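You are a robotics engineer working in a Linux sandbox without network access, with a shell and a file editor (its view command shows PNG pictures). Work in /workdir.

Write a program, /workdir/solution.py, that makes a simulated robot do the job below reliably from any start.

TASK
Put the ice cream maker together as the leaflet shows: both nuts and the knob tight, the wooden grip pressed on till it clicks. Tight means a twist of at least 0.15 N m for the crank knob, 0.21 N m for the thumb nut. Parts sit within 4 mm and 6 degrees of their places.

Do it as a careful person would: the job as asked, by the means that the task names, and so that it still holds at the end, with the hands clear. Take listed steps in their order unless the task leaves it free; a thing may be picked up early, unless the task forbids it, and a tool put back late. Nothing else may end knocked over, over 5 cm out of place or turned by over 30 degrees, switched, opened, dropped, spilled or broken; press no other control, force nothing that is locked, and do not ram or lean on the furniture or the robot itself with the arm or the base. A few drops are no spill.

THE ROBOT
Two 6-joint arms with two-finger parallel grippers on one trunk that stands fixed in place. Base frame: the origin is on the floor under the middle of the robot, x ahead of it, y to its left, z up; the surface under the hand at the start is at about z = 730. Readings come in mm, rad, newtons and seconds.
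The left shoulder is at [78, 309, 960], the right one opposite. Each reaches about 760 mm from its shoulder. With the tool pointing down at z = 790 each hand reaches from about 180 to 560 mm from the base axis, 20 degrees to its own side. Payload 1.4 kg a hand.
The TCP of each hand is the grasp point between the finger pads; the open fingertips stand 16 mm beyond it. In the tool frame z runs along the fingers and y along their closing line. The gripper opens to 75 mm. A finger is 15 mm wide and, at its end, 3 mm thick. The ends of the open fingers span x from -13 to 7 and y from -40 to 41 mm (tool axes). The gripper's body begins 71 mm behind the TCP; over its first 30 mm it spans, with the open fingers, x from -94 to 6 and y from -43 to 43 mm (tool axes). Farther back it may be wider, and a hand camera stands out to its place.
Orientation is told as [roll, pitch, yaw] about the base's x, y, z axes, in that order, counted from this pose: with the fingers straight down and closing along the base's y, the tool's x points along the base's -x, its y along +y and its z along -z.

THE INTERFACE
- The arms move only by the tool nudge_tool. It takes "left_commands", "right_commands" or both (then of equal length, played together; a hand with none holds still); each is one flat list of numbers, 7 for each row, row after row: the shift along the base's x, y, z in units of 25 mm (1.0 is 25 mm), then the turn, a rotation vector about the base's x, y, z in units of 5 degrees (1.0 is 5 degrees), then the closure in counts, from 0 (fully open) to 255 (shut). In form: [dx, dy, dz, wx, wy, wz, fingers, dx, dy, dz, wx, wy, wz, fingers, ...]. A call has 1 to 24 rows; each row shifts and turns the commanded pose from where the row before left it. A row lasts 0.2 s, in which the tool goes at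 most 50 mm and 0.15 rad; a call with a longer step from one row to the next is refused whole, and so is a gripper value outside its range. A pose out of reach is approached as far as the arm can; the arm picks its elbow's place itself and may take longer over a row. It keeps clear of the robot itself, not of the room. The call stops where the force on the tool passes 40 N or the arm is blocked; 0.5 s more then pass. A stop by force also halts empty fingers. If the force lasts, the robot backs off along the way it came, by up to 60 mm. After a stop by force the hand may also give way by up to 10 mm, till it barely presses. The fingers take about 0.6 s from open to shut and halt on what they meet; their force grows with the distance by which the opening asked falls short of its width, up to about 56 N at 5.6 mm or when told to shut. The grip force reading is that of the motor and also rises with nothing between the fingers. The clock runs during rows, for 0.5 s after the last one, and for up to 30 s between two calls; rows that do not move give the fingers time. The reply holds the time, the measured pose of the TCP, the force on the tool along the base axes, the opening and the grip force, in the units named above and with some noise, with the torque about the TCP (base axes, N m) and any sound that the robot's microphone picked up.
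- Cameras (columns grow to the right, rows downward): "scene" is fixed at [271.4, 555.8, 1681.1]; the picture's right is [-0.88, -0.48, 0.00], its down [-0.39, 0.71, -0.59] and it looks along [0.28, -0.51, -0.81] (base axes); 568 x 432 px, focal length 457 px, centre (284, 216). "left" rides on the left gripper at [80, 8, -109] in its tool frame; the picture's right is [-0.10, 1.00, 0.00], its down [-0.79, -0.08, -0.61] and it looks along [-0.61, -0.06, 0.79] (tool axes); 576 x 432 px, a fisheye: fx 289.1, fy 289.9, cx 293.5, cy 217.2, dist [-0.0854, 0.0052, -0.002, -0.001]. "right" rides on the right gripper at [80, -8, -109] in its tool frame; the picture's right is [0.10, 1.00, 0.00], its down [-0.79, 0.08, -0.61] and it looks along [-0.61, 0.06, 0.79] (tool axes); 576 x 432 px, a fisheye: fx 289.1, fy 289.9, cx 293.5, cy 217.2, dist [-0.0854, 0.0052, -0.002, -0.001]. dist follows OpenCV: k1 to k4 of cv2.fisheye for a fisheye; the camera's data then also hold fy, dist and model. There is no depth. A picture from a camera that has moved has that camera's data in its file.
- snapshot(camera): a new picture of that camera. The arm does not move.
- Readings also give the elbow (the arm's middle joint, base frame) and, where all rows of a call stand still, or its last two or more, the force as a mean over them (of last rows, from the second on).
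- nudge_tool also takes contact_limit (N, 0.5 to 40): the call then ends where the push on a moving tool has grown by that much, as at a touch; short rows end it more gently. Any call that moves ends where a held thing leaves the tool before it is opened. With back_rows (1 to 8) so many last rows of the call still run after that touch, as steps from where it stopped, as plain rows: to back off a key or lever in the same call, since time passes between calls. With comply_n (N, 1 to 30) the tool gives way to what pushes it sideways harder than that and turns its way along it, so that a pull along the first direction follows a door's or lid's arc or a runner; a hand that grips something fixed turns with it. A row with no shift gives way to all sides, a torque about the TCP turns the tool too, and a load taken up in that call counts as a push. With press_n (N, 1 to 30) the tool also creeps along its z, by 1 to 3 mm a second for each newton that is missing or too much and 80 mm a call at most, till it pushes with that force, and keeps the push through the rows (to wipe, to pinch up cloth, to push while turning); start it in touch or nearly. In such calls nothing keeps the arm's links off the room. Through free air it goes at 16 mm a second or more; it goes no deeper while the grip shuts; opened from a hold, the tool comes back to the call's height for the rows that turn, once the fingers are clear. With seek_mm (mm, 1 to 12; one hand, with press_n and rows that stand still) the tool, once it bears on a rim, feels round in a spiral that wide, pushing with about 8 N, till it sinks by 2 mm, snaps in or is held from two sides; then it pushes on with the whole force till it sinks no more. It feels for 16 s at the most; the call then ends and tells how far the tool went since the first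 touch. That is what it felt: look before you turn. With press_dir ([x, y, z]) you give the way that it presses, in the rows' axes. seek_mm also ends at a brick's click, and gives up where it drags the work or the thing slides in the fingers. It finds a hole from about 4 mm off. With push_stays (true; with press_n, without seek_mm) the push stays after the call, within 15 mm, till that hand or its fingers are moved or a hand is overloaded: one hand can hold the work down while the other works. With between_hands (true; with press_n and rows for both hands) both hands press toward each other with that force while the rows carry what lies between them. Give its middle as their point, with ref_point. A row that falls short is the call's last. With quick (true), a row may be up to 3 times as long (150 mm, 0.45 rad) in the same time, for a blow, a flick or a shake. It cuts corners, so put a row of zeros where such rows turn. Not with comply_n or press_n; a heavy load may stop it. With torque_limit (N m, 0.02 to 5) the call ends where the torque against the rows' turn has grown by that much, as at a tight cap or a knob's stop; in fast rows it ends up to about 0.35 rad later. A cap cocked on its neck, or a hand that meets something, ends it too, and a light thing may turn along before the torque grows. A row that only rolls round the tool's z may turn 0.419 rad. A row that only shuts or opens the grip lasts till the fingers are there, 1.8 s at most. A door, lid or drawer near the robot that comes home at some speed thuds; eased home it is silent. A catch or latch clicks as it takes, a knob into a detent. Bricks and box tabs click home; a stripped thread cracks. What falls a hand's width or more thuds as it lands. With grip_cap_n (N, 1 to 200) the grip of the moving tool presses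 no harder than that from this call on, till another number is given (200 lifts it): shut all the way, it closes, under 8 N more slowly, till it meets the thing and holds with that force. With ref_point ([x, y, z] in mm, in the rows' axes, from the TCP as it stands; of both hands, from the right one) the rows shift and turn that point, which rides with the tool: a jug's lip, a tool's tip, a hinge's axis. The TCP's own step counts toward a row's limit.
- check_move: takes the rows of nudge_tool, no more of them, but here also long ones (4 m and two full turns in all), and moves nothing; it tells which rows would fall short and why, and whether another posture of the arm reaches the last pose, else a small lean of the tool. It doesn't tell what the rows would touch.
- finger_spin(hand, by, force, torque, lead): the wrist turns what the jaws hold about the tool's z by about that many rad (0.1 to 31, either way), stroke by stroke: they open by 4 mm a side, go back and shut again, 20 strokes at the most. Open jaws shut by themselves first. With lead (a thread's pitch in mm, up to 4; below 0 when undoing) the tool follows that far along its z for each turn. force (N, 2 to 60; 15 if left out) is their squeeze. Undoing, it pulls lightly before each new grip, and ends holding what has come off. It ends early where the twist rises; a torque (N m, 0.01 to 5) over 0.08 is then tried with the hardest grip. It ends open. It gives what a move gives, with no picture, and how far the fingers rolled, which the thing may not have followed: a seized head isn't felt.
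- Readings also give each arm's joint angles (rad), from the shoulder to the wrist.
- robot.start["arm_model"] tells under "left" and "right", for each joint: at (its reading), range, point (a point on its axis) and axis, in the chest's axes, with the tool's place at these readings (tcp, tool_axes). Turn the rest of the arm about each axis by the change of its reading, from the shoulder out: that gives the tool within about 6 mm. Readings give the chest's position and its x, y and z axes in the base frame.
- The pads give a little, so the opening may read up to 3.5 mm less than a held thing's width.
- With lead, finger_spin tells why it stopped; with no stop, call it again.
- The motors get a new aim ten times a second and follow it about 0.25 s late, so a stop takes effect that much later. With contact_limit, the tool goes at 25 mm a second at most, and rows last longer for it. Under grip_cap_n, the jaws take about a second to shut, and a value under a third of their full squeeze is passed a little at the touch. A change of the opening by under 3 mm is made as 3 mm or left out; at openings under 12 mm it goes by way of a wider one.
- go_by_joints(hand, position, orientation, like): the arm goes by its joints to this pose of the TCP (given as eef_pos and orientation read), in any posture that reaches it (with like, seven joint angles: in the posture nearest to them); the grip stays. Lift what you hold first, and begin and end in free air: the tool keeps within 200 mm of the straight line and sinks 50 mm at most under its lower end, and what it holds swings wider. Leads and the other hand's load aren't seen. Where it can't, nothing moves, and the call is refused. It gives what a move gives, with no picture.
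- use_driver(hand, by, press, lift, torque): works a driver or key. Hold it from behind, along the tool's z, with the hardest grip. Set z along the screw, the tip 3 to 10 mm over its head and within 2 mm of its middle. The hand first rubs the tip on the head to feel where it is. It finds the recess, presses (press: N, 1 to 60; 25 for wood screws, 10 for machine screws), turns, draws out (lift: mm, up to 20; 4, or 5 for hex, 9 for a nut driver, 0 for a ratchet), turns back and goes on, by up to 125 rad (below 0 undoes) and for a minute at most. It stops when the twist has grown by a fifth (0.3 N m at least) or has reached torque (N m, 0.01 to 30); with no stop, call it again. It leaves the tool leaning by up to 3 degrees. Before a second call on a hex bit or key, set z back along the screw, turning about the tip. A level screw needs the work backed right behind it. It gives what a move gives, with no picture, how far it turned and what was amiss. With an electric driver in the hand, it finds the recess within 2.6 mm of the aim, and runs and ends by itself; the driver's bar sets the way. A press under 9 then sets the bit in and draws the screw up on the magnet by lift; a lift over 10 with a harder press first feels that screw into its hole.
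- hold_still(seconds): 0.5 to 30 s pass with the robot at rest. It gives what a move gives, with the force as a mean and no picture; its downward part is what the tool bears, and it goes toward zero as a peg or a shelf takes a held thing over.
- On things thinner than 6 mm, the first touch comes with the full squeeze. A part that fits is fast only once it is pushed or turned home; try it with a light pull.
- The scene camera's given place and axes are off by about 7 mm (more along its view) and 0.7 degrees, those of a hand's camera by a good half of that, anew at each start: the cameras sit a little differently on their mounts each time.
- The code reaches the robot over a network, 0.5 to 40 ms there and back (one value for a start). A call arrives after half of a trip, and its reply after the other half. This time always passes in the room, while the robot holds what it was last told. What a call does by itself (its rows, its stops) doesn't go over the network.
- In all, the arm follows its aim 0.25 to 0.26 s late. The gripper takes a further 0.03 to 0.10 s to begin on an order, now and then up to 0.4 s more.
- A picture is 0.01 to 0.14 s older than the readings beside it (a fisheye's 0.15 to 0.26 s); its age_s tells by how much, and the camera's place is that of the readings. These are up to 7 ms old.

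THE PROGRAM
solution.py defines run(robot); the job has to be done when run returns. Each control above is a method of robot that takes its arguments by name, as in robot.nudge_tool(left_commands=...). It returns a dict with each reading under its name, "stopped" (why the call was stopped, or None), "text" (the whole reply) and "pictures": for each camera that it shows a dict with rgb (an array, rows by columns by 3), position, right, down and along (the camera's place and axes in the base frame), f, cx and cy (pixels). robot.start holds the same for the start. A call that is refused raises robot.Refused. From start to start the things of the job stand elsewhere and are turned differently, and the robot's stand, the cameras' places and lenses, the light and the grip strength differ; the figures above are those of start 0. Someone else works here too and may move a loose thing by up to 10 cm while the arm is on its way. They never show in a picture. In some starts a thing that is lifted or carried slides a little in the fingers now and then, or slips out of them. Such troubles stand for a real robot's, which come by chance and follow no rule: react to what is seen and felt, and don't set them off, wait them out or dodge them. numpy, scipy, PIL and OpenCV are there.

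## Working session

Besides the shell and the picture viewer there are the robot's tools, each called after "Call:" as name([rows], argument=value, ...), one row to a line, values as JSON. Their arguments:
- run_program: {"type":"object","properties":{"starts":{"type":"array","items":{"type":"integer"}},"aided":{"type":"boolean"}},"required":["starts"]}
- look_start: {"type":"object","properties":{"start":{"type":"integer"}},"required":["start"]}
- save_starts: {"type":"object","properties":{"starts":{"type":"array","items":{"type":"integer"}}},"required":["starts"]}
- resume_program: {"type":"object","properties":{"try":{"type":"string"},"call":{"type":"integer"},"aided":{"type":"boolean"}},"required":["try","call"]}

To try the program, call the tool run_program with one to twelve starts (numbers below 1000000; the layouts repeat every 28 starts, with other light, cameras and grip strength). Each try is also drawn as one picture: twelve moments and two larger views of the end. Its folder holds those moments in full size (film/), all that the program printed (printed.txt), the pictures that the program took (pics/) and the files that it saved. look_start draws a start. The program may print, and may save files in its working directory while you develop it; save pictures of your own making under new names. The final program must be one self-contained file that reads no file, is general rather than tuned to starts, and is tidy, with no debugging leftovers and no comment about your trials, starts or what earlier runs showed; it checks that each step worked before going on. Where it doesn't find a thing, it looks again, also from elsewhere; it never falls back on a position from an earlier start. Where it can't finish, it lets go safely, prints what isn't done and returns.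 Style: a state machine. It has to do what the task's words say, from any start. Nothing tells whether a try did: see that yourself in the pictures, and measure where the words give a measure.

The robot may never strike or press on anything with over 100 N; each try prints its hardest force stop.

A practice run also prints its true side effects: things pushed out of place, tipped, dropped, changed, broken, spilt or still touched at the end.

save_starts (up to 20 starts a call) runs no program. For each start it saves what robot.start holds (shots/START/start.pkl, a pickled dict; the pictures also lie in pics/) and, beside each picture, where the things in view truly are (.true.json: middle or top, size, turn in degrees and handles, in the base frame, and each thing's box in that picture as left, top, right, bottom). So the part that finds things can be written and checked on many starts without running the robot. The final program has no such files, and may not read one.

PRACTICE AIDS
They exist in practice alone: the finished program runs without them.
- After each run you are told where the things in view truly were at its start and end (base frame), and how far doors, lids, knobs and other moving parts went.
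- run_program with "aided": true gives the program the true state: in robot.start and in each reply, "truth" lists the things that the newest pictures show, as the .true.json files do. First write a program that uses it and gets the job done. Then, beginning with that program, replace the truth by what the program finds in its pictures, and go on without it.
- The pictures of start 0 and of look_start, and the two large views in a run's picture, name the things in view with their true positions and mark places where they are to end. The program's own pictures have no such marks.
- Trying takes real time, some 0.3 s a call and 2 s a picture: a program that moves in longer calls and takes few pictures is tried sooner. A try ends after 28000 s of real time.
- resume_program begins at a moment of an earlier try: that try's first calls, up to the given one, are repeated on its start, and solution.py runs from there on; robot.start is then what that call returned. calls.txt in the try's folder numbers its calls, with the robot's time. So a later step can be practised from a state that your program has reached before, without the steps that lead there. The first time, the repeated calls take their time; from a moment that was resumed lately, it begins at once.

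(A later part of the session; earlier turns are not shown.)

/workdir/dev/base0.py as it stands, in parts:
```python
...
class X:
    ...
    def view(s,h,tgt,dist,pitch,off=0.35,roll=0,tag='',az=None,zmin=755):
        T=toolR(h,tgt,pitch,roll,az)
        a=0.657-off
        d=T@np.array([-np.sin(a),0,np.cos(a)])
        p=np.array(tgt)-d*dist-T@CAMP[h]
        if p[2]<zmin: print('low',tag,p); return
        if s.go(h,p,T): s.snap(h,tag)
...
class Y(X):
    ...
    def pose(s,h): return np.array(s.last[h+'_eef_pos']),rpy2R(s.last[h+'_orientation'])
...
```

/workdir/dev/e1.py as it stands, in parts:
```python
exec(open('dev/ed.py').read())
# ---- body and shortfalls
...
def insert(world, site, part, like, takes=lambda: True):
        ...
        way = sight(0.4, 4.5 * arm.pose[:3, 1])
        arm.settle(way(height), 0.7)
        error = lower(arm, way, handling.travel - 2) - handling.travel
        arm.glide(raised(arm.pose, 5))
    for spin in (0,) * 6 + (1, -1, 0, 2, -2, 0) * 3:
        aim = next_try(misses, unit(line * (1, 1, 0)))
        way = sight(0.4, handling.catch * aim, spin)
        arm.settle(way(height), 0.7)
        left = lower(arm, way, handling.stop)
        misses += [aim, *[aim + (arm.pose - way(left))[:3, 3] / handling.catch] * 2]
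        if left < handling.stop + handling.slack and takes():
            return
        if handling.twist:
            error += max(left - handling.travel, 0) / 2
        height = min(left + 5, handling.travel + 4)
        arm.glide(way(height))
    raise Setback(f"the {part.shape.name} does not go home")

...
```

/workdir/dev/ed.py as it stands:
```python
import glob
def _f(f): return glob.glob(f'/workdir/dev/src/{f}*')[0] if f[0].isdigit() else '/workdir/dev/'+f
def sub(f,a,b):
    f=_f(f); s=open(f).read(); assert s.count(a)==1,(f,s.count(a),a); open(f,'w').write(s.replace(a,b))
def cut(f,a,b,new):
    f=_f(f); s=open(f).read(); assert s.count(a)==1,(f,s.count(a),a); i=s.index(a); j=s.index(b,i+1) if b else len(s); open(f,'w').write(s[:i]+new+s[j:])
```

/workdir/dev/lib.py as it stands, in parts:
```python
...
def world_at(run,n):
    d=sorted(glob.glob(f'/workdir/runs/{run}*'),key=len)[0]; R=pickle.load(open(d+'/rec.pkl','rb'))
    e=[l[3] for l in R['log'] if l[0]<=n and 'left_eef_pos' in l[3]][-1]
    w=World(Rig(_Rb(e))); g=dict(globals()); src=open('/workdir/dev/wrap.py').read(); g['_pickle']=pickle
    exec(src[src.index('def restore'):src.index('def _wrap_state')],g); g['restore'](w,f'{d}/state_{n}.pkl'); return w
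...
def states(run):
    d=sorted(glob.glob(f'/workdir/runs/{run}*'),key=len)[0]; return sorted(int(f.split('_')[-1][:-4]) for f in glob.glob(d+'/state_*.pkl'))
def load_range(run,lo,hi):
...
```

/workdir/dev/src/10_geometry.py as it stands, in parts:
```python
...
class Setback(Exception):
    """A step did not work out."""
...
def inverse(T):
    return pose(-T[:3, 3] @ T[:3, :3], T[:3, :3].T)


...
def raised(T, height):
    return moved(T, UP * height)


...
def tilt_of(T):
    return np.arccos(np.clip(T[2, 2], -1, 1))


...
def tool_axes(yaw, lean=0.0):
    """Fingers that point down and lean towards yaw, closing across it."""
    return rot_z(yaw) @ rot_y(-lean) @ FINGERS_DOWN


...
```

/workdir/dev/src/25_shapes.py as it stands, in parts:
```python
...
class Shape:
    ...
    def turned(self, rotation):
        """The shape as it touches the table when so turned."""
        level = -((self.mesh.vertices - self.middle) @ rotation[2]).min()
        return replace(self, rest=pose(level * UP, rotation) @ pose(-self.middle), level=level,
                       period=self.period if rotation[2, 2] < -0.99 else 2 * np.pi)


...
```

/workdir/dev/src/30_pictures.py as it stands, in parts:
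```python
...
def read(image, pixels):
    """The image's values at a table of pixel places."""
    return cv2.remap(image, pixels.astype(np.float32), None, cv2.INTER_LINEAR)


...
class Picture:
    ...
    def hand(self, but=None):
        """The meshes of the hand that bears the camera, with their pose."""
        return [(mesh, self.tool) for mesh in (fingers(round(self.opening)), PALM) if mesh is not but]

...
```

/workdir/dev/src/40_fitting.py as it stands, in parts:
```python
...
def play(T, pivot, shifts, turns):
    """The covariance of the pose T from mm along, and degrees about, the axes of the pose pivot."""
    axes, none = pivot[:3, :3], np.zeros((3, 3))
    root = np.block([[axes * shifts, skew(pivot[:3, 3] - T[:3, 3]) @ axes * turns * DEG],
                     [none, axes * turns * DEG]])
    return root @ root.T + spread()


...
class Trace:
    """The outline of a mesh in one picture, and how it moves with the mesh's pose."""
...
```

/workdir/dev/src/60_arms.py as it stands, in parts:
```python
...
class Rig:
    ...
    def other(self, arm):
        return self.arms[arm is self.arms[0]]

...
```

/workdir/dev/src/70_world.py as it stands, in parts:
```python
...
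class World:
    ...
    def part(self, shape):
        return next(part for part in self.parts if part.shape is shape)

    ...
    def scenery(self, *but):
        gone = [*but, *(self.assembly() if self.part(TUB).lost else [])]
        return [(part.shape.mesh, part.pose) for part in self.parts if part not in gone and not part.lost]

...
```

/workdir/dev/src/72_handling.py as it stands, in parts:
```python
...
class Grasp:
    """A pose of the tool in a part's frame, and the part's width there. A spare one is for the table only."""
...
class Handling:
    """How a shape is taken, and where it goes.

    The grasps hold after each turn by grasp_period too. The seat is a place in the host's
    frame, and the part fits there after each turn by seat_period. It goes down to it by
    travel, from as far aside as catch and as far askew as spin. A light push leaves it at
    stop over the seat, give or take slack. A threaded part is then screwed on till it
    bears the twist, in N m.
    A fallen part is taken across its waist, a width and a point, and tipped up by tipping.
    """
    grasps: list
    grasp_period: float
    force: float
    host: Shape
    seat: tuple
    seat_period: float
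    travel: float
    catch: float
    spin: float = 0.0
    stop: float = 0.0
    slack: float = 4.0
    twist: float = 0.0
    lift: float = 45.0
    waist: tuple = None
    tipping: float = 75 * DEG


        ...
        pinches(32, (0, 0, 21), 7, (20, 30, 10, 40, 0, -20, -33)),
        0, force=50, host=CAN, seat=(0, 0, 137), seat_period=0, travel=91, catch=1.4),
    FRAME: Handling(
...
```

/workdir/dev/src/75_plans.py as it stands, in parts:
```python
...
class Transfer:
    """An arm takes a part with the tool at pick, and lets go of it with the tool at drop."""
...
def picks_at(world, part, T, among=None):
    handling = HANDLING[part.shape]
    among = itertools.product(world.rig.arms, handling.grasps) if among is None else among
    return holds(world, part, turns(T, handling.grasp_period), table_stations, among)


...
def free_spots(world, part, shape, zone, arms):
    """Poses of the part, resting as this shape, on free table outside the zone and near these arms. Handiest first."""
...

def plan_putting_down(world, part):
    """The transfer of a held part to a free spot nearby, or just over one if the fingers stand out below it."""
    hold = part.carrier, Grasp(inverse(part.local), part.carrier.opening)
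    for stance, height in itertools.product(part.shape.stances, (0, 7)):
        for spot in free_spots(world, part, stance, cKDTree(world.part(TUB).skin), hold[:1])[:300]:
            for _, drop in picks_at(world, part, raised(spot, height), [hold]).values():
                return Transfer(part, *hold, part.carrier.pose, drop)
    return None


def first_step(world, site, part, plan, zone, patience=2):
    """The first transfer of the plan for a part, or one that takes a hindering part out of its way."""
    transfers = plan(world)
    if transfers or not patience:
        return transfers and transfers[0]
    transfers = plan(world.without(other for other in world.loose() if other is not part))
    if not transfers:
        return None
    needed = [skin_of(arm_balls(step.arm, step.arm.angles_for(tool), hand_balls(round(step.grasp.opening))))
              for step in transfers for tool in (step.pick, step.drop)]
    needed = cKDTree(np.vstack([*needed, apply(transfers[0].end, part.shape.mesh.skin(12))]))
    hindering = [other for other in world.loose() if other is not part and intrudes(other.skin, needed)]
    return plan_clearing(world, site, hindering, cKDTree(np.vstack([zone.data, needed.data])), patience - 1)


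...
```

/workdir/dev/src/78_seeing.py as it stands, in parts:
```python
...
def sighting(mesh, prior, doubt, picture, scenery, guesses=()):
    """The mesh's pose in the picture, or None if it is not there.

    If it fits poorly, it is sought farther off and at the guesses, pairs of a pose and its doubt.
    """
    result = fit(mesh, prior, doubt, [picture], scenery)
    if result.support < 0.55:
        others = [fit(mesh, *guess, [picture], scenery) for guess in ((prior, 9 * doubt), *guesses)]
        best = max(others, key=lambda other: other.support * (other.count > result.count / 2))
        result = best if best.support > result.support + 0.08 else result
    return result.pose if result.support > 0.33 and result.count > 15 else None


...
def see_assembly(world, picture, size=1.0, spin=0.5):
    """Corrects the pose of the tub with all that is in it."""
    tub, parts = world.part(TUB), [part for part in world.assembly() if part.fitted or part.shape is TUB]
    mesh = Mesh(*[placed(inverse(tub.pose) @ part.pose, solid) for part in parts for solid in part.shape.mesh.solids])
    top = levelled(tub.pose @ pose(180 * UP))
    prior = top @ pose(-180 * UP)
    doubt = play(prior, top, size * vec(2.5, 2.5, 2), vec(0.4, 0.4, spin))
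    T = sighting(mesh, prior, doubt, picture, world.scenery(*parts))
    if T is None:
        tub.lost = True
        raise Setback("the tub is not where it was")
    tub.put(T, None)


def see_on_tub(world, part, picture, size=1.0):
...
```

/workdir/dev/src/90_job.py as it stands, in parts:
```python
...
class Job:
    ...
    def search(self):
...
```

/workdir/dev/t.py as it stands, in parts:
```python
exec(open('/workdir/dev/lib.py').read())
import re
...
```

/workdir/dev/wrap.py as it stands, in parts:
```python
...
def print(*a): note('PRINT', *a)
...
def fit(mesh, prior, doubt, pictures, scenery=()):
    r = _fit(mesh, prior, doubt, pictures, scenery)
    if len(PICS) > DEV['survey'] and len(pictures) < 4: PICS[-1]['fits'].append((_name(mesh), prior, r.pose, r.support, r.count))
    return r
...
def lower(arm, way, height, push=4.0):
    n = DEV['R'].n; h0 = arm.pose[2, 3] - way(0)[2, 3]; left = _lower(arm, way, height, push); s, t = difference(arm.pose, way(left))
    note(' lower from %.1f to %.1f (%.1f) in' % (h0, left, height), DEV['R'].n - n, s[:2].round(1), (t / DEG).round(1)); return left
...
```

View /workdir/v/a.png

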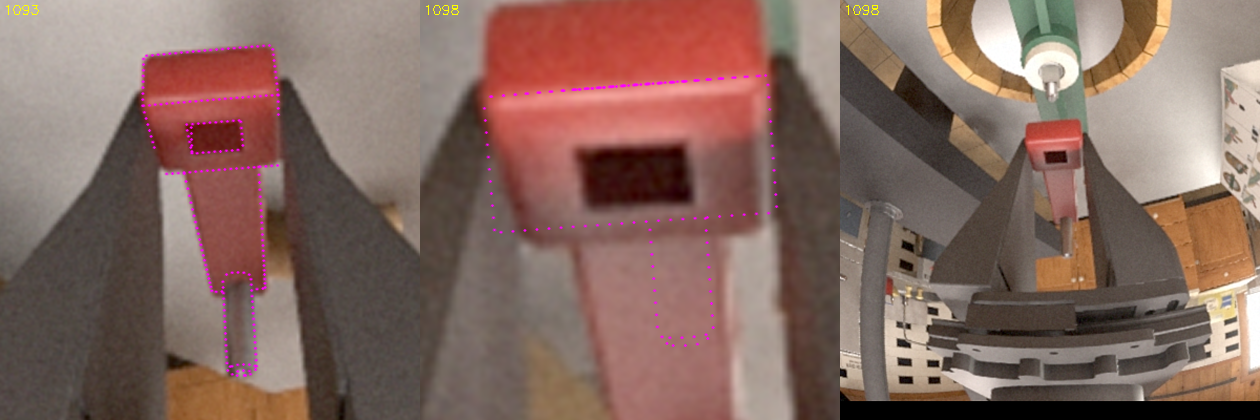

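```bash
cd /workdir; cat > /tmp/a.py <<'E'
import re,glob,collections
S=collections.defaultdict(list)
for f in sorted(glob.glob('runs/037*/notes.txt')+glob.glob('runs/04[0-4]*/notes.txt')):
    st=''
    for l in open(f):
        m=re.match(r'\[\d+ \d+s\] ([A-Z_]+)\b',l)
        if m and m[1]!='PRINT': st=m[1]
        m=re.search(r'see ([a-z ]+) ([\d.]+)/(\d+) (?:([\d.]+)/(\d+))?',l)
        if not m: continue
        S[m[1],st].append(float(m[2]))
        if m[4] and float(m[4])>float(m[2])+0.05 or 'NONE' in l: print(f[5:-10],st,re.sub(r'\s+',' ',l)[:110])
import numpy as np
for k in sorted(S): print(k,len(S[k]),np.percentile(S[k],[0,10,50,90]).round(2))
E
python3 /tmp/a.py
```

```text
037_start0 DRAG [210 286s] see tub 0.48/61 0.57/64 [11.5 -7.8 0.5] [ 0.4 -0.2 7.7] 
037_start0 INSERT [327 433s] see dasher 0.25/214 0.53/217 [ 6. -13.3 -7. ] [-3.5 -1.6 -3.5] 
037_start0 INSERT [327 433s] see tub 0.00/0 0.00/0 [0. 0. 0.] [0. 0. 0.] NONE 
037_start1 SCREW [538 852s] see thumb nut 0.54/102 0.64/91 [ -0.1 -0.3 -12.6] [-0.8 -0.5 -0. ] 
037_start10 INSERT [351 483s] see dasher 0.47/42 0.55/42 [0.2 0.1 0. ] [-0. 0.1 1.2] 
037_start10 INSERT [814 1340s] see dasher 0.24/47 0.34/42 [ 0.2 0.2 -0.2] [-0.2 0.1 8. ] 
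037_start10 INSERT [819 1346s] see dasher 0.15/10 0.30/10 [ 0.1 -0.2 0. ] [ 0.2 0.1 -2.8] NONE 
037_start10 INSERT [830 1361s] see crank 0.53/212 0.59/232 [0.1 0.1 0.4] [-0.5 0.4 0.1] 
037_start10 INSERT [830 1361s] see dasher 0.27/9 0.19/9 [-0.4 0.1 0.1] [-0.2 -0.4 2. ] NONE 
037_start10 INSERT [840 1374s] see dasher 0.00/0 0.00/0 [0. 0. 0.] [0. 0. 0.] NONE 
037_start10 INSERT [846 1383s] see dasher 0.00/0 0.00/0 [0. 0. 0.] [0. 0. 0.] NONE 
037_start2 INSERT [337 471s] see dasher 0.34/26 0.41/23 [0.4 0.1 0. ] [-0.1 0.4 -2.3] 
037_start2 INSERT [401 566s] see thumb nut 0.36/112 0.53/115 [0.1 0.1 0.7] [ 5.5 -0.9 0. ] 
037_start2 INSERT [876 1452s] see crank 0.38/490 0.44/501 [-0.1 0.1 0.2] [ 0.4 -0.1 -0.2] 
037_start2 INSERT [876 1452s] see dasher 0.00/0 0.00/0 [0. 0. 0.] [0. 0. 0.] NONE 
037_start2 INSERT [881 1459s] see crank 0.38/490 0.47/510 [-1. -0.6 0.9] [-3.6 2.8 -0.2] 
037_start2 INSERT [881 1459s] see dasher 0.00/0 0.00/0 [0. 0. 0.] [0. 0. 0.] NONE 
037_start2 INSERT [890 1471s] see dasher 0.00/0 0.00/0 [0. 0. 0.] [0. 0. 0.] NONE 
037_start2 INSERT [898 1482s] see dasher 0.00/0 0.00/0 [0. 0. 0.] [0. 0. 0.] NONE 
037_start2 INSERT [906 1493s] see dasher 0.00/0 0.00/0 [0. 0. 0.] [0. 0. 0.] NONE 
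037_start2 INSERT [915 1506s] see dasher 0.00/0 0.00/0 [0. 0. 0.] [0. 0. 0.] NONE 
037_start2 INSERT [925 1519s] see dasher 0.00/0 0.00/0 [0. 0. 0.] [0. 0. 0.] NONE 
037_start2 INSERT [934 1532s] see dasher 0.00/0 0.00/0 [0. 0. 0.] [0. 0. 0.] NONE 
037_start2 INSERT [943 1547s] see dasher 0.00/0 0.00/0 [0. 0. 0.] [0. 0. 0.] NONE 
037_start2 INSERT [953 1563s] see dasher 0.00/0 0.00/0 [0. 0. 0.] [0. 0. 0.] NONE 
037_start2 INSERT [963 1577s] see dasher 0.00/0 0.00/0 [0. 0. 0.] [0. 0. 0.] NONE 
037_start2 INSERT [972 1589s] see dasher 0.00/0 0.00/0 [0. 0. 0.] [0. 0. 0.] NONE 
037_start2 INSERT [982 1604s] see dasher 0.00/0 0.00/0 [0. 0. 0.] [0. 0. 0.] NONE 
037_start2 INSERT [992 1618s] see dasher 0.00/0 0.00/0 [0. 0. 0.] [0. 0. 0.] NONE 
037_start2 INSERT [1002 1632s] see dasher 0.00/0 0.00/0 [0. 0. 0.] [0. 0. 0.] NONE 
037_start2 INSERT [1011 1646s] see dasher 0.00/0 0.00/0 [0. 0. 0.] [0. 0. 0.] NONE 
037_start2 INSERT [1020 1659s] see dasher 0.00/0 0.00/0 [0. 0. 0.] [0. 0. 0.] NONE 
037_start2 INSERT [1029 1671s] see dasher 0.00/0 0.00/0 [0. 0. 0.] [0. 0. 0.] NONE 
037_start2 INSERT [1039 1684s] see dasher 0.00/0 0.00/0 [0. 0. 0.] [0. 0. 0.] NONE 
037_start2 INSERT [1048 1697s] see dasher 0.00/0 0.00/0 [0. 0. 0.] [0. 0. 0.] NONE 
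037_start2 INSERT [1058 1711s] see dasher 0.00/0 0.00/0 [0. 0. 0.] [0. 0. 0.] NONE 
037_start2 INSERT [1067 1724s] see dasher 0.00/0 0.00/0 [0. 0. 0.] [0. 0. 0.] NONE 
037_start22 FETCH [314 424s] see lid 0.05/377 0.07/434 [ 3.5 25.2 16.5] [ 0.1 -0.1 0. ] NONE 
037_start22 INSERT [469 662s] see dasher 0.00/0 0.00/0 [0. 0. 0.] [0. 0. 0.] NONE 
037_start22 INSERT [475 669s] see dasher 0.00/0 0.00/0 [0. 0. 0.] [0. 0. 0.] NONE 
037_start22 INSERT [972 1586s] see dasher 0.42/60 0.48/61 [ 0.1 0.1 -0. ] [-0.1 0.1 1.3] 
037_start22 INSERT [1010 1645s] see dasher 0.00/0 0.00/0 [0. 0. 0.] [0. 0. 0.] NONE 
037_start22 INSERT [1015 1651s] see dasher 0.00/0 0.00/0 [0. 0. 0.] [0. 0. 0.] NONE 
037_start22 INSERT [1024 1663s] see dasher 0.00/0 0.00/0 [0. 0. 0.] [0. 0. 0.] NONE 
037_start22 INSERT [1032 1674s] see dasher 0.00/0 0.00/0 [0. 0. 0.] [0. 0. 0.] NONE 
037_start3 INSERT [342 480s] see dasher 0.37/35 0.45/33 [ 0.1 -0. 0. ] [-0. 0.1 -0.7] 
037_start3 INSERT [348 486s] see dasher 0.58/10 [ 0.1 -0. 0. ] [0. 0. 0.3] NONE 
037_start3 INSERT [359 499s] see dasher 0.00/0 0.00/0 [0. 0. 0.] [0. 0. 0.] NONE 
037_start3 INSERT [365 505s] see dasher 0.00/0 0.00/0 [0. 0. 0.] [0. 0. 0.] NONE 
037_start3 INSERT [375 518s] see dasher 0.00/0 0.00/0 [0. 0. 0.] [0. 0. 0.] NONE 
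037_start3 INSERT [385 531s] see dasher 0.00/0 0.00/0 [0. 0. 0.] [0. 0. 0.] NONE 
037_start3 INSERT [395 544s] see dasher 0.00/0 0.00/0 [0. 0. 0.] [0. 0. 0.] NONE 
037_start3 INSERT [403 555s] see dasher 0.00/0 0.00/0 [0. 0. 0.] [0. 0. 0.] NONE 
037_start3 INSERT [410 565s] see dasher 0.00/0 0.00/0 [0. 0. 0.] [0. 0. 0.] NONE 
037_start3 INSERT [420 578s] see dasher 0.00/0 0.00/0 [0. 0. 0.] [0. 0. 0.] NONE 
037_start3 INSERT [428 588s] see dasher 0.00/0 0.00/0 [0. 0. 0.] [0. 0. 0.] NONE 
037_start3 INSERT [435 597s] see dasher 0.00/0 0.00/0 [0. 0. 0.] [0. 0. 0.] NONE 
037_start3 INSERT [441 605s] see dasher 0.00/0 0.00/0 [0. 0. 0.] [0. 0. 0.] NONE 
037_start3 INSERT [693 1081s] see thumb nut 0.51/92 0.57/92 [-0.4 0.4 -0.1] [-0.6 -0.6 0. ] 
037_start3 INSERT [869 1431s] see dasher 0.28/49 0.33/47 [0.2 0.3 0.2] [-0.3 0.2 -6.6] NONE 
037_start3 INSERT [875 1438s] see dasher 0.35/34 0.43/34 [0.1 0.3 0.1] [-0.3 0.1 -9.2] 
037_start3 INSERT [908 1498s] see dasher 0.00/0 0.00/0 [0. 0. 0.] [0. 0. 0.] NONE 
037_start3 INSERT [914 1505s] see dasher 0.00/0 0.00/0 [0. 0. 0.] [0. 0. 0.] NONE 
037_start3 INSERT [925 1521s] see dasher 0.00/0 0.00/0 [0. 0. 0.] [0. 0. 0.] NONE 
037_start3 INSERT [933 1531s] see dasher 0.00/0 0.00/0 [0. 0. 0.] [0. 0. 0.] NONE 
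037_start3 INSERT [940 1541s] see dasher 0.00/0 0.00/0 [0. 0. 0.] [0. 0. 0.] NONE 
037_start3 INSERT [948 1553s] see dasher 0.00/0 0.00/0 [0. 0. 0.] [0. 0. 0.] NONE 
037_start3 INSERT [955 1564s] see dasher 0.00/0 0.00/0 [0. 0. 0.] [0. 0. 0.] NONE 
037_start3 CHECK [1193 1999s] see knob 0.46/75 0.54/61 [ 1.4 0.4 -0.3] [-0.3 0.3 -0. ] 
037_start3 INSERT [1247 2098s] see wooden grip 0.37/115 0.66/104 [2.2 4.8 0.9] [ 6.7 -2.9 -0.1] 
037_start3 INSERT [1256 2113s] see wooden grip 0.48/120 0.59/115 [1.3 2.9 0.3] [ 4.2 -2.1 -0.1] 
037_start4 INSERT [337 469s] see dasher 0.00/0 0.00/0 [0. 0. 0.] [0. 0. 0.] NONE 
037_start4 INSERT [343 475s] see dasher 0.00/0 0.00/0 [0. 0. 0.] [0. 0. 0.] NONE 
037_start4 INSERT [354 488s] see dasher 0.00/0 0.00/0 [0. 0. 0.] [0. 0. 0.] NONE 
037_start4 INSERT [364 500s] see dasher 0.00/0 0.00/0 [0. 0. 0.] [0. 0. 0.] NONE 
037_start4 INSERT [373 510s] see dasher 0.00/0 0.00/0 [0. 0. 0.] [0. 0. 0.] NONE 
037_start4 INSERT [383 521s] see dasher 0.00/0 0.00/0 [0. 0. 0.] [0. 0. 0.] NONE 
037_start7 INSERT [316 434s] see dasher 0.00/0 0.00/0 [0. 0. 0.] [0. 0. 0.] NONE 
037_start7 INSERT [322 441s] see dasher 0.00/0 0.00/0 [0. 0. 0.] [0. 0. 0.] NONE 
037_start7 INSERT [332 452s] see dasher 0.00/0 0.00/0 [0. 0. 0.] [0. 0. 0.] NONE 
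037_start7 INSERT [342 463s] see dasher 0.00/0 0.00/0 [0. 0. 0.] [0. 0. 0.] NONE 
037_start7 INSERT [348 470s] see dasher 0.00/0 0.00/0 [0. 0. 0.] [0. 0. 0.] NONE 
037_start7 INSERT [694 1079s] see thumb nut 0.34/104 0.57/107 [ 0.3 1. -0.4] [ 7.9 -2.5 0.1] 
037_start7 INSERT [986 1594s] see dasher 0.00/0 0.00/0 [0. 0. 0.] [0. 0. 0.] NONE 
037_start7 INSERT [991 1600s] see dasher 0.00/0 0.00/0 [0. 0. 0.] [0. 0. 0.] NONE 
037_start7 INSERT [997 1609s] see dasher 0.00/0 0.00/0 [0. 0. 0.] [0. 0. 0.] NONE 
037_start7 INSERT [1237 2062s] see crank 0.45/188 0.52/189 [-1. 0.2 0.5] [0.9 0.1 1.1] 
037_start8 INSERT [315 447s] see dasher 0.00/0 0.00/0 [0. 0. 0.] [0. 0. 0.] NONE 
037_start8 INSERT [321 454s] see dasher 0.00/0 0.00/0 [0. 0. 0.] [0. 0. 0.] NONE 
040_start2 INSERT [876 1453s] see dasher 0.60/8 [ 0. -0.1 -0. ] [0.1 0. 0.2] NONE 
040_start2 INSERT [881 1458s] see dasher 0.00/0 0.00/0 [0. 0. 0.] [0. 0. 0.] NONE 
042_start1 TOPPLE [134 253s] see dasher 0.46/190 0.55/189 [-2.8 -0.1 0.2] [-0. 1.5 -0.1] 
043_start1 FETCH [351 642s] see can 0.09/215 0.21/247 [23.8 26. 4. ] [0.4 0. 7.9] NONE 
043_start1 PUT_DOWN [621 1102s] see bushing 0.51/52 0.57/101 [ 0. -0.2 0.1] [ 0.3 -0. 0. ] 
044_start11 FETCH [134 189s] see can 0.13/480 0.18/454 [41.3 -4.6 12. ] [-0. 1.4 0. ] NONE 
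044_start11 INSERT [270 378s] see dasher 0.31/385 0.43/414 [ 1.8 -1.5 -4.5] [-0.6 -0.7 -4.7] 
044_start11 INSERT [392 542s] see dasher 0.00/0 0.00/0 [0. 0. 0.] [0. 0. 0.] NONE 
044_start11 INSERT [398 550s] see dasher 0.00/0 0.00/0 [0. 0. 0.] [0. 0. 0.] NONE 
044_start11 INSERT [412 566s] see dasher 0.19/14 0.30/12 [-0. -0.1 -0.7] [ 0.1 -0. -0. ] NONE 
044_start11 INSERT [421 576s] see dasher 0.25/22 0.22/22 [ 0.1 -0. -0.2] [0. 0. 1.3] NONE 
044_start11 CHECK [587 898s] see tub 0.49/148 0.55/146 [1.8 0.5 0.1] [ 0.4 -0.4 0.3] 
044_start11 SCREW [754 1222s] see tub 0.48/99 0.54/95 [ 0.3 -0.3 0.1] [-0.1 -0.1 0. ] 
044_start11 INSERT [791 1276s] see dasher 0.35/55 0.41/55 [-0. -0. -0.1] [ 0. -0. -0.5] 
044_start11 INSERT [918 1466s] see dasher 0.00/0 0.00/0 [0. 0. 0.] [0. 0. 0.] NONE 
044_start11 INSERT [924 1473s] see dasher 0.00/0 0.00/0 [0. 0. 0.] [0. 0. 0.] NONE 
044_start11 CHECK [937 1490s] see tub 0.52/91 0.59/91 [-0.5 1.3 -0.3] [ 0.3 -0.1 0.1] 
044_start11 INSERT [1261 2036s] see crank 0.49/108 0.59/96 [ 1.4 -0.9 0.2] [ 0.7 0.4 -1.5] 
044_start14 FETCH [197 321s] see wooden grip 0.12/134 0.15/119 [22.6 16.4 6. ] [ 0.1 -0.2 -3.8] NONE 
044_start14 INSERT [395 577s] see tub 0.41/15 0.40/15 [ 2.3 -0.5 1.2] [-0.1 0. 0.2] NONE 
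044_start14 INSERT [603 864s] see dasher 0.00/0 0.00/0 [0. 0. 0.] [0. 0. 0.] NONE 
044_start14 INSERT [608 869s] see dasher 0.00/0 0.00/0 [0. 0. 0.] [0. 0. 0.] NONE 
044_start14 INSERT [1037 1631s] see dasher 0.00/0 0.00/0 [0. 0. 0.] [0. 0. 0.] NONE 
044_start14 INSERT [1042 1637s] see dasher 0.00/0 0.00/0 [0. 0. 0.] [0. 0. 0.] NONE 
044_start14 INSERT [1327 2129s] see crank 0.41/128 0.49/128 [ 0.5 -0.9 0.9] [ 1.9 1.4 -1.8] 
044_start14 PRESS [1345 2154s] see crank 0.50/131 0.56/125 [-0.2 0. -0.4] [ 0.7 -0.9 -1.3] 
044_start19 INSERT [356 522s] see dasher 0.42/435 0.51/438 [ 0.1 0.7 -2.1] [-0.1 -0.4 -4.2] 
044_start19 INSERT [482 700s] see dasher 0.00/0 0.00/0 [0. 0. 0.] [0. 0. 0.] NONE 
044_start19 INSERT [488 706s] see dasher 0.00/0 0.00/0 [0. 0. 0.] [0. 0. 0.] NONE 
044_start19 SCREW [623 921s] see tub 0.53/110 0.60/112 [-0.9 -0.7 0. ] [-0.1 0.3 0.2] 
044_start19 FETCH [978 1545s] see crank 0.03/353 0.04/333 [-15.2 19.5 -0.9] [ 0.1 0. 35.5] NONE 
044_start19 INSERT [1199 1907s] see dasher 0.00/0 0.00/0 [0. 0. 0.] [0. 0. 0.] NONE 
044_start19 INSERT [1203 1912s] see dasher 0.00/0 0.00/0 [0. 0. 0.] [0. 0. 0.] NONE 
044_start4 INSERT [343 472s] see dasher 0.00/0 0.00/0 [0. 0. 0.] [0. 0. 0.] NONE 
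044_start4 INSERT [349 480s] see dasher 0.00/0 0.00/0 [0. 0. 0.] [0. 0. 0.] NONE 
044_start4 INSERT [359 492s] see dasher 0.00/0 0.00/0 [0. 0. 0.] [0. 0. 0.] NONE 
044_start4 INSERT [368 503s] see dasher 0.00/0 0.00/0 [0. 0. 0.] [0. 0. 0.] NONE 
044_start4 INSERT [378 515s] see dasher 0.00/0 0.00/0 [0. 0. 0.] [0. 0. 0.] NONE 
044_start4 INSERT [387 526s] see dasher 0.00/0 0.00/0 [0. 0. 0.] [0. 0. 0.] NONE 
044_start4 INSERT [397 538s] see dasher 0.00/0 0.00/0 [0. 0. 0.] [0. 0. 0.] NONE 
044_start4 INSERT [406 549s] see dasher 0.00/0 0.00/0 [0. 0. 0.] [0. 0. 0.] NONE 
044_start4 INSERT [416 562s] see dasher 0.00/0 0.00/0 [0. 0. 0.] [0. 0. 0.] NONE 
044_start4 INSERT [425 573s] see dasher 0.00/0 0.00/0 [0. 0. 0.] [0. 0. 0.] NONE 
044_start4 INSERT [435 585s] see dasher 0.00/0 0.00/0 [0. 0. 0.] [0. 0. 0.] NONE 
044_start4 INSERT [445 597s] see dasher 0.00/0 0.00/0 [0. 0. 0.] [0. 0. 0.] NONE 
044_start4 INSERT [455 610s] see dasher 0.00/0 0.00/0 [0. 0. 0.] [0. 0. 0.] NONE 
044_start4 INSERT [464 621s] see dasher 0.00/0 0.00/0 [0. 0. 0.] [0. 0. 0.] NONE 
044_start4 INSERT [474 633s] see dasher 0.00/0 0.00/0 [0. 0. 0.] [0. 0. 0.] NONE 
044_start4 INSERT [485 647s] see dasher 0.12/22 0.29/16 [ 0.3 -0.4 -0.6] [0.4 0.3 2.4] NONE 
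044_start4 INSERT [494 658s] see dasher 0.19/15 0.34/13 [ 0.7 -0.4 -0.3] [ 0.4 0.6 -1.5] NONE 
044_start4 INSERT [503 669s] see dasher 0.09/17 0.20/19 [ 0.5 -0.3 -0.3] [ 0.3 0.4 -1.6] NONE 
044_start4 INSERT [513 682s] see dasher 0.17/29 0.37/29 [ 0.3 -0.3 -0.6] [ 0.3 0.3 -3.6] 
044_start4 INSERT [524 696s] see dasher 0.31/33 0.39/32 [ 0.3 -0.3 -0.8] [ 0.3 0.3 -1.2] 
044_start4 INSERT [970 1502s] see dasher 0.29/50 0.32/52 [-0. -0.2 0.2] [ 0.2 -0.1 9. ] NONE 
044_start4 INSERT [974 1506s] see dasher 0.16/25 0.21/26 [-0.2 -0.2 0.1] [ 0.1 -0.2 0.3] NONE 
044_start5 PUT_DOWN [79 127s] see can 0.40/443 0.73/430 [ 0.7 -2.8 -8.2] [-1. -0.5 0.4] 
044_start5 INSERT [395 566s] see top frame 0.46/543 0.74/556 [-0.4 -0.2 -0.3] [1.2 0.4 7.6] 
044_start5 INSERT [401 574s] see dasher 0.13/34 0.14/35 [-0.2 0.4 -0. ] [-0.3 -0.2 0. ] NONE 
044_start5 INSERT [410 584s] see dasher 0.35/57 0.45/60 [-0.5 0. -0.6] [ 0.3 -0.3 2.5] 
044_start5 INSERT [423 599s] see dasher 0.43/12 0.44/12 [ 0. 0.1 -0. ] [-0. 0. 0.3] NONE 
044_start5 INSERT [433 610s] see dasher 0.51/12 0.74/11 [-0.1 -0.1 0. ] [ 0. -0.1 -1.1] NONE 
044_start5 PUT_DOWN [682 990s] see thumb nut 0.40/138 0.52/167 [ 2.2 -4. 0.8] [ 4.5 1.9 -1.2] 
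044_start5 INSERT [1067 1725s] see dasher 0.41/34 0.47/33 [-0. 0. -0.] [-0. -0. -1.2] 
044_start5 INSERT [1098 1771s] see crank 0.53/225 0.63/165 [1.2 3.2 3.8] [ 35.3 -10.8 1.4] 
044_start9 FETCH [152 227s] see crank 0.44/240 0.59/155 [-10. 5.7 -0.5] [21.8 43.8 -1.6] 
044_start9 INSERT [358 502s] see dasher 0.31/15 0.35/13 [ 0. -0.1 0.1] [0.1 0. 0.2] NONE 
044_start9 INSERT [364 508s] see dasher 0.00/0 0.00/0 [0. 0. 0.] [0. 0. 0.] NONE 
044_start9 INSERT [792 1288s] see dasher 0.26/59 0.28/60 [ 0.2 0.1 -0. ] [-0.1 0.2 8. ] NONE 
044_start9 INSERT [795 1292s] see crank 0.47/237 0.53/144 [-0. -0. -0.1] [ 0.9 0.1 -0.1] 
044_start9 INSERT [795 1292s] see dasher 0.24/43 0.30/45 [ 0.4 0. -0.2] [-0.1 0.3 -1.9] NONE 
044_start9 INSERT [805 1304s] see dasher 0.23/17 0.36/14 [ 0.2 0.1 -0.1] [-0.1 0.2 3.3] NONE 
044_start9 INSERT [814 1315s] see dasher 0.31/22 0.35/16 [ 0.2 0.1 -0. ] [-0.1 0.2 -1.4] NONE 
044_start9 INSERT [1069 1770s] see tub 0.35/51 0.42/51 [-2.6 -1.3 -1.3] [-0.1 -0.1 -0.2] 
044_start9 INSERT [1075 1776s] see tub 0.32/74 0.42/76 [-3.6 2.9 -1.4] [0.2 1.5 1.1] 
('bushing', 'CHECK') 11 [0.68 0.69 0.78 0.84]
('bushing', 'FETCH') 32 [0.45 0.55 0.66 0.78]
('bushing', 'INSERT') 22 [0.47 0.52 0.58 0.72]
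('bushing', 'PUT_DOWN') 9 [0.51 0.54 0.65 0.73]
('bushing', 'TOPPLE') 2 [0.76 0.76 0.76 0.76]
('can', 'CHECK') 16 [0.57 0.61 0.72 0.74]
('can', 'FETCH') 61 [0.09 0.63 0.69 0.74]
('can', 'INSERT') 32 [0.62 0.63 0.68 0.73]
('can', 'PUT_DOWN') 24 [0.4  0.57 0.68 0.73]
('can', 'TOPPLE') 2 [0.66 0.68 0.76 0.83]
('crank', 'CHECK') 11 [0.43 0.43 0.53 0.56]
('crank', 'FETCH') 37 [0.03 0.47 0.56 0.62]
('crank', 'INSERT') 86 [0.38 0.4  0.46 0.55]
('crank', 'PRESS') 9 [0.5  0.51 0.57 0.63]
('crank', 'PUT_DOWN') 10 [0.52 0.53 0.57 0.65]
('dasher', 'CHECK') 15 [0.41 0.42 0.46 0.51]
('dasher', 'FETCH') 51 [0.46 0.48 0.6  0.68]
('dasher', 'INSERT') 211 [0.   0.   0.25 0.53]
('dasher', 'PUT_DOWN') 17 [0.45 0.48 0.61 0.67]
('dasher', 'TOPPLE') 4 [0.46 0.47 0.5  0.54]
('knob', 'CHECK') 9 [0.46 0.46 0.49 0.61]
('knob', 'FETCH') 34 [0.55 0.62 0.7  0.77]
('knob', 'INSERT') 33 [0.53 0.55 0.61 0.65]
('knob', 'PUT_DOWN') 13 [0.63 0.64 0.72 0.81]
('knob', 'SCREW') 9 [0.45 0.47 0.59 0.64]
('knob', 'TOPPLE') 2 [0.85 0.85 0.86 0.87]
('lid', 'CHECK') 15 [0.66 0.67 0.7  0.74]
('lid', 'FETCH') 49 [0.05 0.64 0.67 0.72]
('lid', 'INSERT') 32 [0.58 0.62 0.67 0.72]
('lid', 'PUT_DOWN') 16 [0.62 0.62 0.67 0.71]
('thumb nut', 'CHECK') 24 [0.55 0.57 0.68 0.72]
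('thumb nut', 'FETCH') 107 [0.52 0.58 0.65 0.73]
('thumb nut', 'INSERT') 112 [0.34 0.5  0.58 0.63]
('thumb nut', 'PUT_DOWN') 47 [0.4  0.56 0.65 0.74]
('thumb nut', 'SCREW') 36 [0.54 0.56 0.62 0.68]
('thumb nut', 'TOPPLE') 2 [0.66 0.66 0.68 0.7 ]
('top frame', 'CHECK') 13 [0.52 0.59 0.65 0.71]
('top frame', 'FETCH') 51 [0.55 0.59 0.67 0.74]
('top frame', 'INSERT') 69 [0.46 0.51 0.57 0.68]
('top frame', 'PUT_DOWN') 16 [0.57 0.59 0.64 0.7 ]
('tub', 'CHECK') 123 [0.49 0.54 0.62 0.7 ]
('tub', 'DRAG') 134 [0.47 0.55 0.63 0.68]
('tub', 'INSERT') 418 [0.   0.48 0.59 0.66]
('tub', 'PRESS') 9 [0.48 0.5  0.56 0.66]
('tub', 'SCREW') 492 [0.39 0.45 0.55 0.64]
('wooden grip', 'CHECK') 9 [0.56 0.58 0.61 0.66]
('wooden grip', 'FETCH') 25 [0.12 0.63 0.68 0.77]
('wooden grip', 'INSERT') 21 [0.37 0.57 0.67 0.75]
('wooden grip', 'PRESS') 9 [0.54 0.55 0.63 0.65]
('wooden grip', 'PUT_DOWN') 6 [0.67 0.67 0.76 0.8 ]
```

```bash
cd /workdir; python3 dev/m.py 044_start4 335 540 -t | grep -v dasher | cut -c1-90 | awk '/lower|truth/ || NR<12' ; echo; python3 dev/m.py 044_start14 576 600 -t| cut -c1-120; for s in 4 5 9 11 14 19; do awk '/ FETCH /{if(p)printf "%s:%d ",p,n; p=$4; n=0} / lower /{n++} END{print p":"n}' runs/044_start$s/notes.txt; done
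```

```text
338 see top frame 0.63/448 [-0.1 0.4 -0.1] [0.2 0.1 -0.1]
339 INSERT
343 see top frame 0.51/463 0.52/460 [-0.1 -0.4 -3.8] [0 -0.7 -0.1]
343 see tub 0.64/74 [1.3 1.5 -0.3] [-0.1 -0.2 0]
349 see top frame 0.53/462 0.54/461 [0.3 0.7 -0.3] [0.1 0.1 -0.1]
349 see tub 0.62/63 [0.2 -0.5 -1.] [-0.1 -0.1 0]
356 lower from 69.3 to 37.8 (0.0) in 3 [-1.3 -3.5] [-1.3 0.4 0]
359 see top frame 0.52/462 0.53/458 [0.1 0.2 0] [0 -0.1 0]
359 see tub 0.60/76 [1.3 -0.4 0.8] [0 -0.2 0]
365 lower from 38.9 to 36.4 (0.0) in 2 [0.3 -1.6] [0.3 -0.3 -0.1]
368 see top frame 0.53/462 0.53/462 [0.1 0.1 0] [-0.1 -0.1 0]
375 lower from 46.1 to 36.7 (0.0) in 3 [1.3 0.1] [0.6 -0.5 -0.1]
384 lower from 42.5 to 37.3 (0.0) in 2 [0.8 -0.4] [0.3 -0.5 0]
394 lower from 42.8 to 36.6 (0.0) in 3 [-0.4 -1.5] [0.5 -0.3 0]
403 lower from 41.2 to 37.8 (0.0) in 2 [-0.1 -1.2] [0.5 -0.6 -0.1]
413 lower from 42.7 to 36.4 (0.0) in 3 [0.4 0] [0.6 -0.7 0.1]
422 lower from 39.2 to 37.2 (0.0) in 2 [0.4 -2.1] [0.2 -0.5 -0.1]
432 lower from 45.0 to 36.3 (0.0) in 3 [-1. -1.2] [0.8 -0.5 0.2]
442 lower from 43.3 to 37.4 (0.0) in 3 [0.6 0.2] [0.7 -0.5 0]
452 lower from 44.1 to 37.2 (0.0) in 3 [-1.4 -2.1] [0.3 -0.2 -0.1]
461 lower from 41.5 to 36.8 (0.0) in 2 [-0.6 -2.7] [0.1 -0.3 0]
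471 lower from 43.4 to 36.2 (0.0) in 3 [0.5 0.9] [0.9 -0.6 0.1]
482 lower from 41.7 to 19.3 (0.0) in 4 [-1.7 3.3] [1. -0.1 0.1]
491 lower from 23.6 to 19.8 (0.0) in 2 [-2. 1.3] [0.9 -0.2 0.1]
500 lower from 24.9 to 19.5 (0.0) in 2 [-1.5 0.9] [0.6 -0.2 0.2]
510 lower from 27.4 to 18.9 (0.0) in 3 [-0.4 -0.4] [0.4 -0.3 -0.2]
521 lower from 24.2 to 9.4 (0.0) in 4 [-1.1 1.7] [0.8 -0.2 0.3]
533 lower from 17.4 to -0.7 (0.0) in 5 [1.4 0.7] [0.3 -0.2 -0.1]
540 truth top frame [-0.9 -0.5 181.] yaw -179.00 tilt 0

576 FETCH top frame right lean 20 [266. -419.] -> [361. -141.]
579 see top frame 0.72/567 [0.9 -0.8 -0.8] [-0.1 0 0]
582 at fetch:2407 take:1975 close_on:1906 grip:1037 send:972
582 PRINT Setback: the right arm did not get through (stopped in row 2 (right hand): the force on the tool passed its li
582 RECOVER
588 PLAN
588 FETCH top frame right lean 20 [267. -420] -> [361. -141.]
591 see top frame 0.70/556 [-0.5 -1.4 0.5] [0.1 0 2.1]
598 see top frame 0.65/451 [0.6 0.6 0.5] [-0.3 -0.1 0.7]
599 INSERT
can:1 dasher:1 lid:1 can:1 dasher:1 lid:1 top:19 thumb:1 thumb:2 thumb:1 thumb:2 bushing:1 crank:1 knob:1 knob:2 wooden:2
can:1 dasher:1 can:1 dasher:1 lid:1 lid:1 top:1 top:4 thumb:1 thumb:0 thumb:0 thumb:1 thumb:2 thumb:1 thumb:2 bushing:1 crank:0
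can:1 top:1 bushing:1 crank:1 can:1 dasher:1 lid:1 top:1 thumb:1 thumb:2 thumb:1 thumb:2 bushing:1 crank:3 knob:3 wooden:3
can:1 can:0 can:1 dasher:1 lid:1 top:1 top:3 thumb:2 thumb:1 thumb:2 bushing:1 crank:0 crank:1 knob:0 knob:1 knob:3 wooden:2
thumb:1 thumb:1 bushing:1 crank:1 knob:1 wooden:0 wooden:1 can:1 dasher:1 dasher:1 lid:1 top:0 top:1 thumb:2 thumb:0 thumb:1 thumb:2 bushing:1 crank:1 knob:1 knob:2 wooden:1 wooden:2
lid:1 thumb:1 thumb:1 crank:0 crank:1 can:1 dasher:1 lid:1 top:1 top:1 thumb:6 thumb:2 bushing:1 bushing:1 crank:0 crank:0 crank:1 crank:1 knob:2 wooden:2
```

```bash
cd /workdir; cat > /tmp/e.py <<'E'
exec(open('dev/ed.py').read())
sub('78','''        best = max(others, key=lambda other: other.support * (other.count > result.count / 2))
''','''        others = [other for other in others if other.support * other.count > result.support * result.count]
        best = max(others, key=lambda other: other.support, default=result)
''')
sub('78','''    T = sighting(mesh, prior, doubt, picture, world.scenery(*parts))
    if T is None:
        tub.lost = True
        raise Setback("the tub is not where it was")
    tub.put(T, None)
''','''    T = sighting(mesh, prior, doubt, picture, world.scenery(*parts))
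    if T is not None:
        tub.put(T, None)
    elif len(Trace(mesh, prior, picture, [*world.scenery(*parts), *picture.hand()], 700).pixels) > 30:
        tub.lost = True
        raise Setback("the tub is not where it was")
''')
sub('78','''    """Corrects the pose of the tub with all that is in it."""''','''    """Corrects the pose of the tub with all that is in it, if enough of it is in view."""''')
sub('72','''    stop over the seat, give or take slack. A threaded part is then screwed on till it
    bears the twist, in N m.
''','''    stop over the seat, give or take slack. A threaded part is then screwed on till it
    bears the twist, in N m. A part with a drop gets no push, and slides that last bit by itself.
''')
sub('72','''    slack: float = 4.0
''','''    slack: float = 4.0
    drop: float = 0.0
''')
sub('72','''travel=91, catch=1.4),''','''travel=91, catch=1.4,
        slack=5.5, drop=3.3),''')
sub('80','''        left = lower(arm, way, handling.stop)
''','''        left = lower(arm, way, handling.stop + handling.drop, push=0 if handling.drop else 4)
''')
cut('75','def plan_putting_down','def first_step','''def plan_putting_down(world, part):
    """The transfer of a held part to a free spot nearby, or just over one if the fingers stand out below it.

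    If it cannot be stood on the table as it is held, it is laid down as it hangs.
    """
    hold = part.carrier, Grasp(inverse(part.local), part.carrier.opening)
    hanging = part.shape.turned(tool_axes(0, 15 * DEG) @ part.local[:3, :3])
    for stance, height in [*itertools.product(part.shape.stances, (0, 7)), (hanging, 0), (hanging, 15)]:
        for spot in free_spots(world, part, stance, cKDTree(world.part(TUB).skin), hold[:1])[:300]:
            for _, drop in picks_at(world, part, raised(spot, height), [hold]).values():
                return Transfer(part, *hold, part.carrier.pose, drop)
    return None


''')
E
python3 /tmp/e.py; cat > /tmp/a.py <<'E'
exec(open('dev/lib.py').read())
import re
w=world_at('044_start5',1102); t0=time.time(); t=plan_putting_down(w,w.part(CRANK)); print(t and (t.drop[:3,3].round(),180-tilt_of(t.drop)/DEG,tilt_of(t.end)/DEG), time.time()-t0)
import collections; S=collections.defaultdict(list)
for run in ('044_start4','044_start9','044_start11','044_start14','044_start19'):
    L=open(f'runs/{run}/notes.txt').read().split('\n')
    checks=[int(re.match(r'\[(\d+)',l)[1]) for l in L if l.endswith('CHECK')]; st=states(run); last=world_at(run,st[-1])
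    for n in checks:
        m=[s for s in st if s>n][0]; w=world_at(run,m); p=load_range(run,n,m)[0]
        nxt=[q for q in w.parts[1:] if not q.fitted]
        if not nxt: continue
        sh=min((q.shape for q in nxt),key=ORDER.index); q=[q for q in nxt if q.shape is sh][0]; f=last.parts[w.parts.index(q)]
        T=w.part(TUB).pose@inverse(last.part(TUB).pose)@f.pose
        T=raised(T,HANDLING[sh].stop)
        r=[fit(sh.mesh,T,k*play(T,T,vec(1,1,1.5),vec(1,1,3 if sh.period else 0)),[p],w.scenery(q)) for k in (1,9)]
        S[sh.name].append('%.2f/%d'%(max(x.support for x in r),r[0].count))
for k in S: print(k,*S[k])
E
python3 /tmp/a.py
```

```text
(array([323., 390., 799.]), np.float64(14.99996631318308), np.float64(44.10398552364939)) 15.797482967376709
dasher 0.06/188 0.14/169 0.11/186 0.18/26 0.09/236
lid 0.24/310 0.27/333 0.25/258 0.33/341 0.26/308
top frame 0.11/587 0.15/454 0.17/428 0.12/395 0.16/597
thumb nut 0.00/0 0.20/62 0.25/66 0.00/0 0.00/0 0.00/0 0.12/22 0.00/0 0.17/72 0.29/67
bushing 0.35/116 0.51/55 0.75/37 0.47/74 0.77/42
crank 0.11/359 0.24/317 0.21/393 0.29/348 0.11/354
knob 0.28/91 0.23/88 0.35/86 0.32/88 0.26/78
wooden grip 0.11/105 0.22/124 0.28/129 0.21/135 0.24/145
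```

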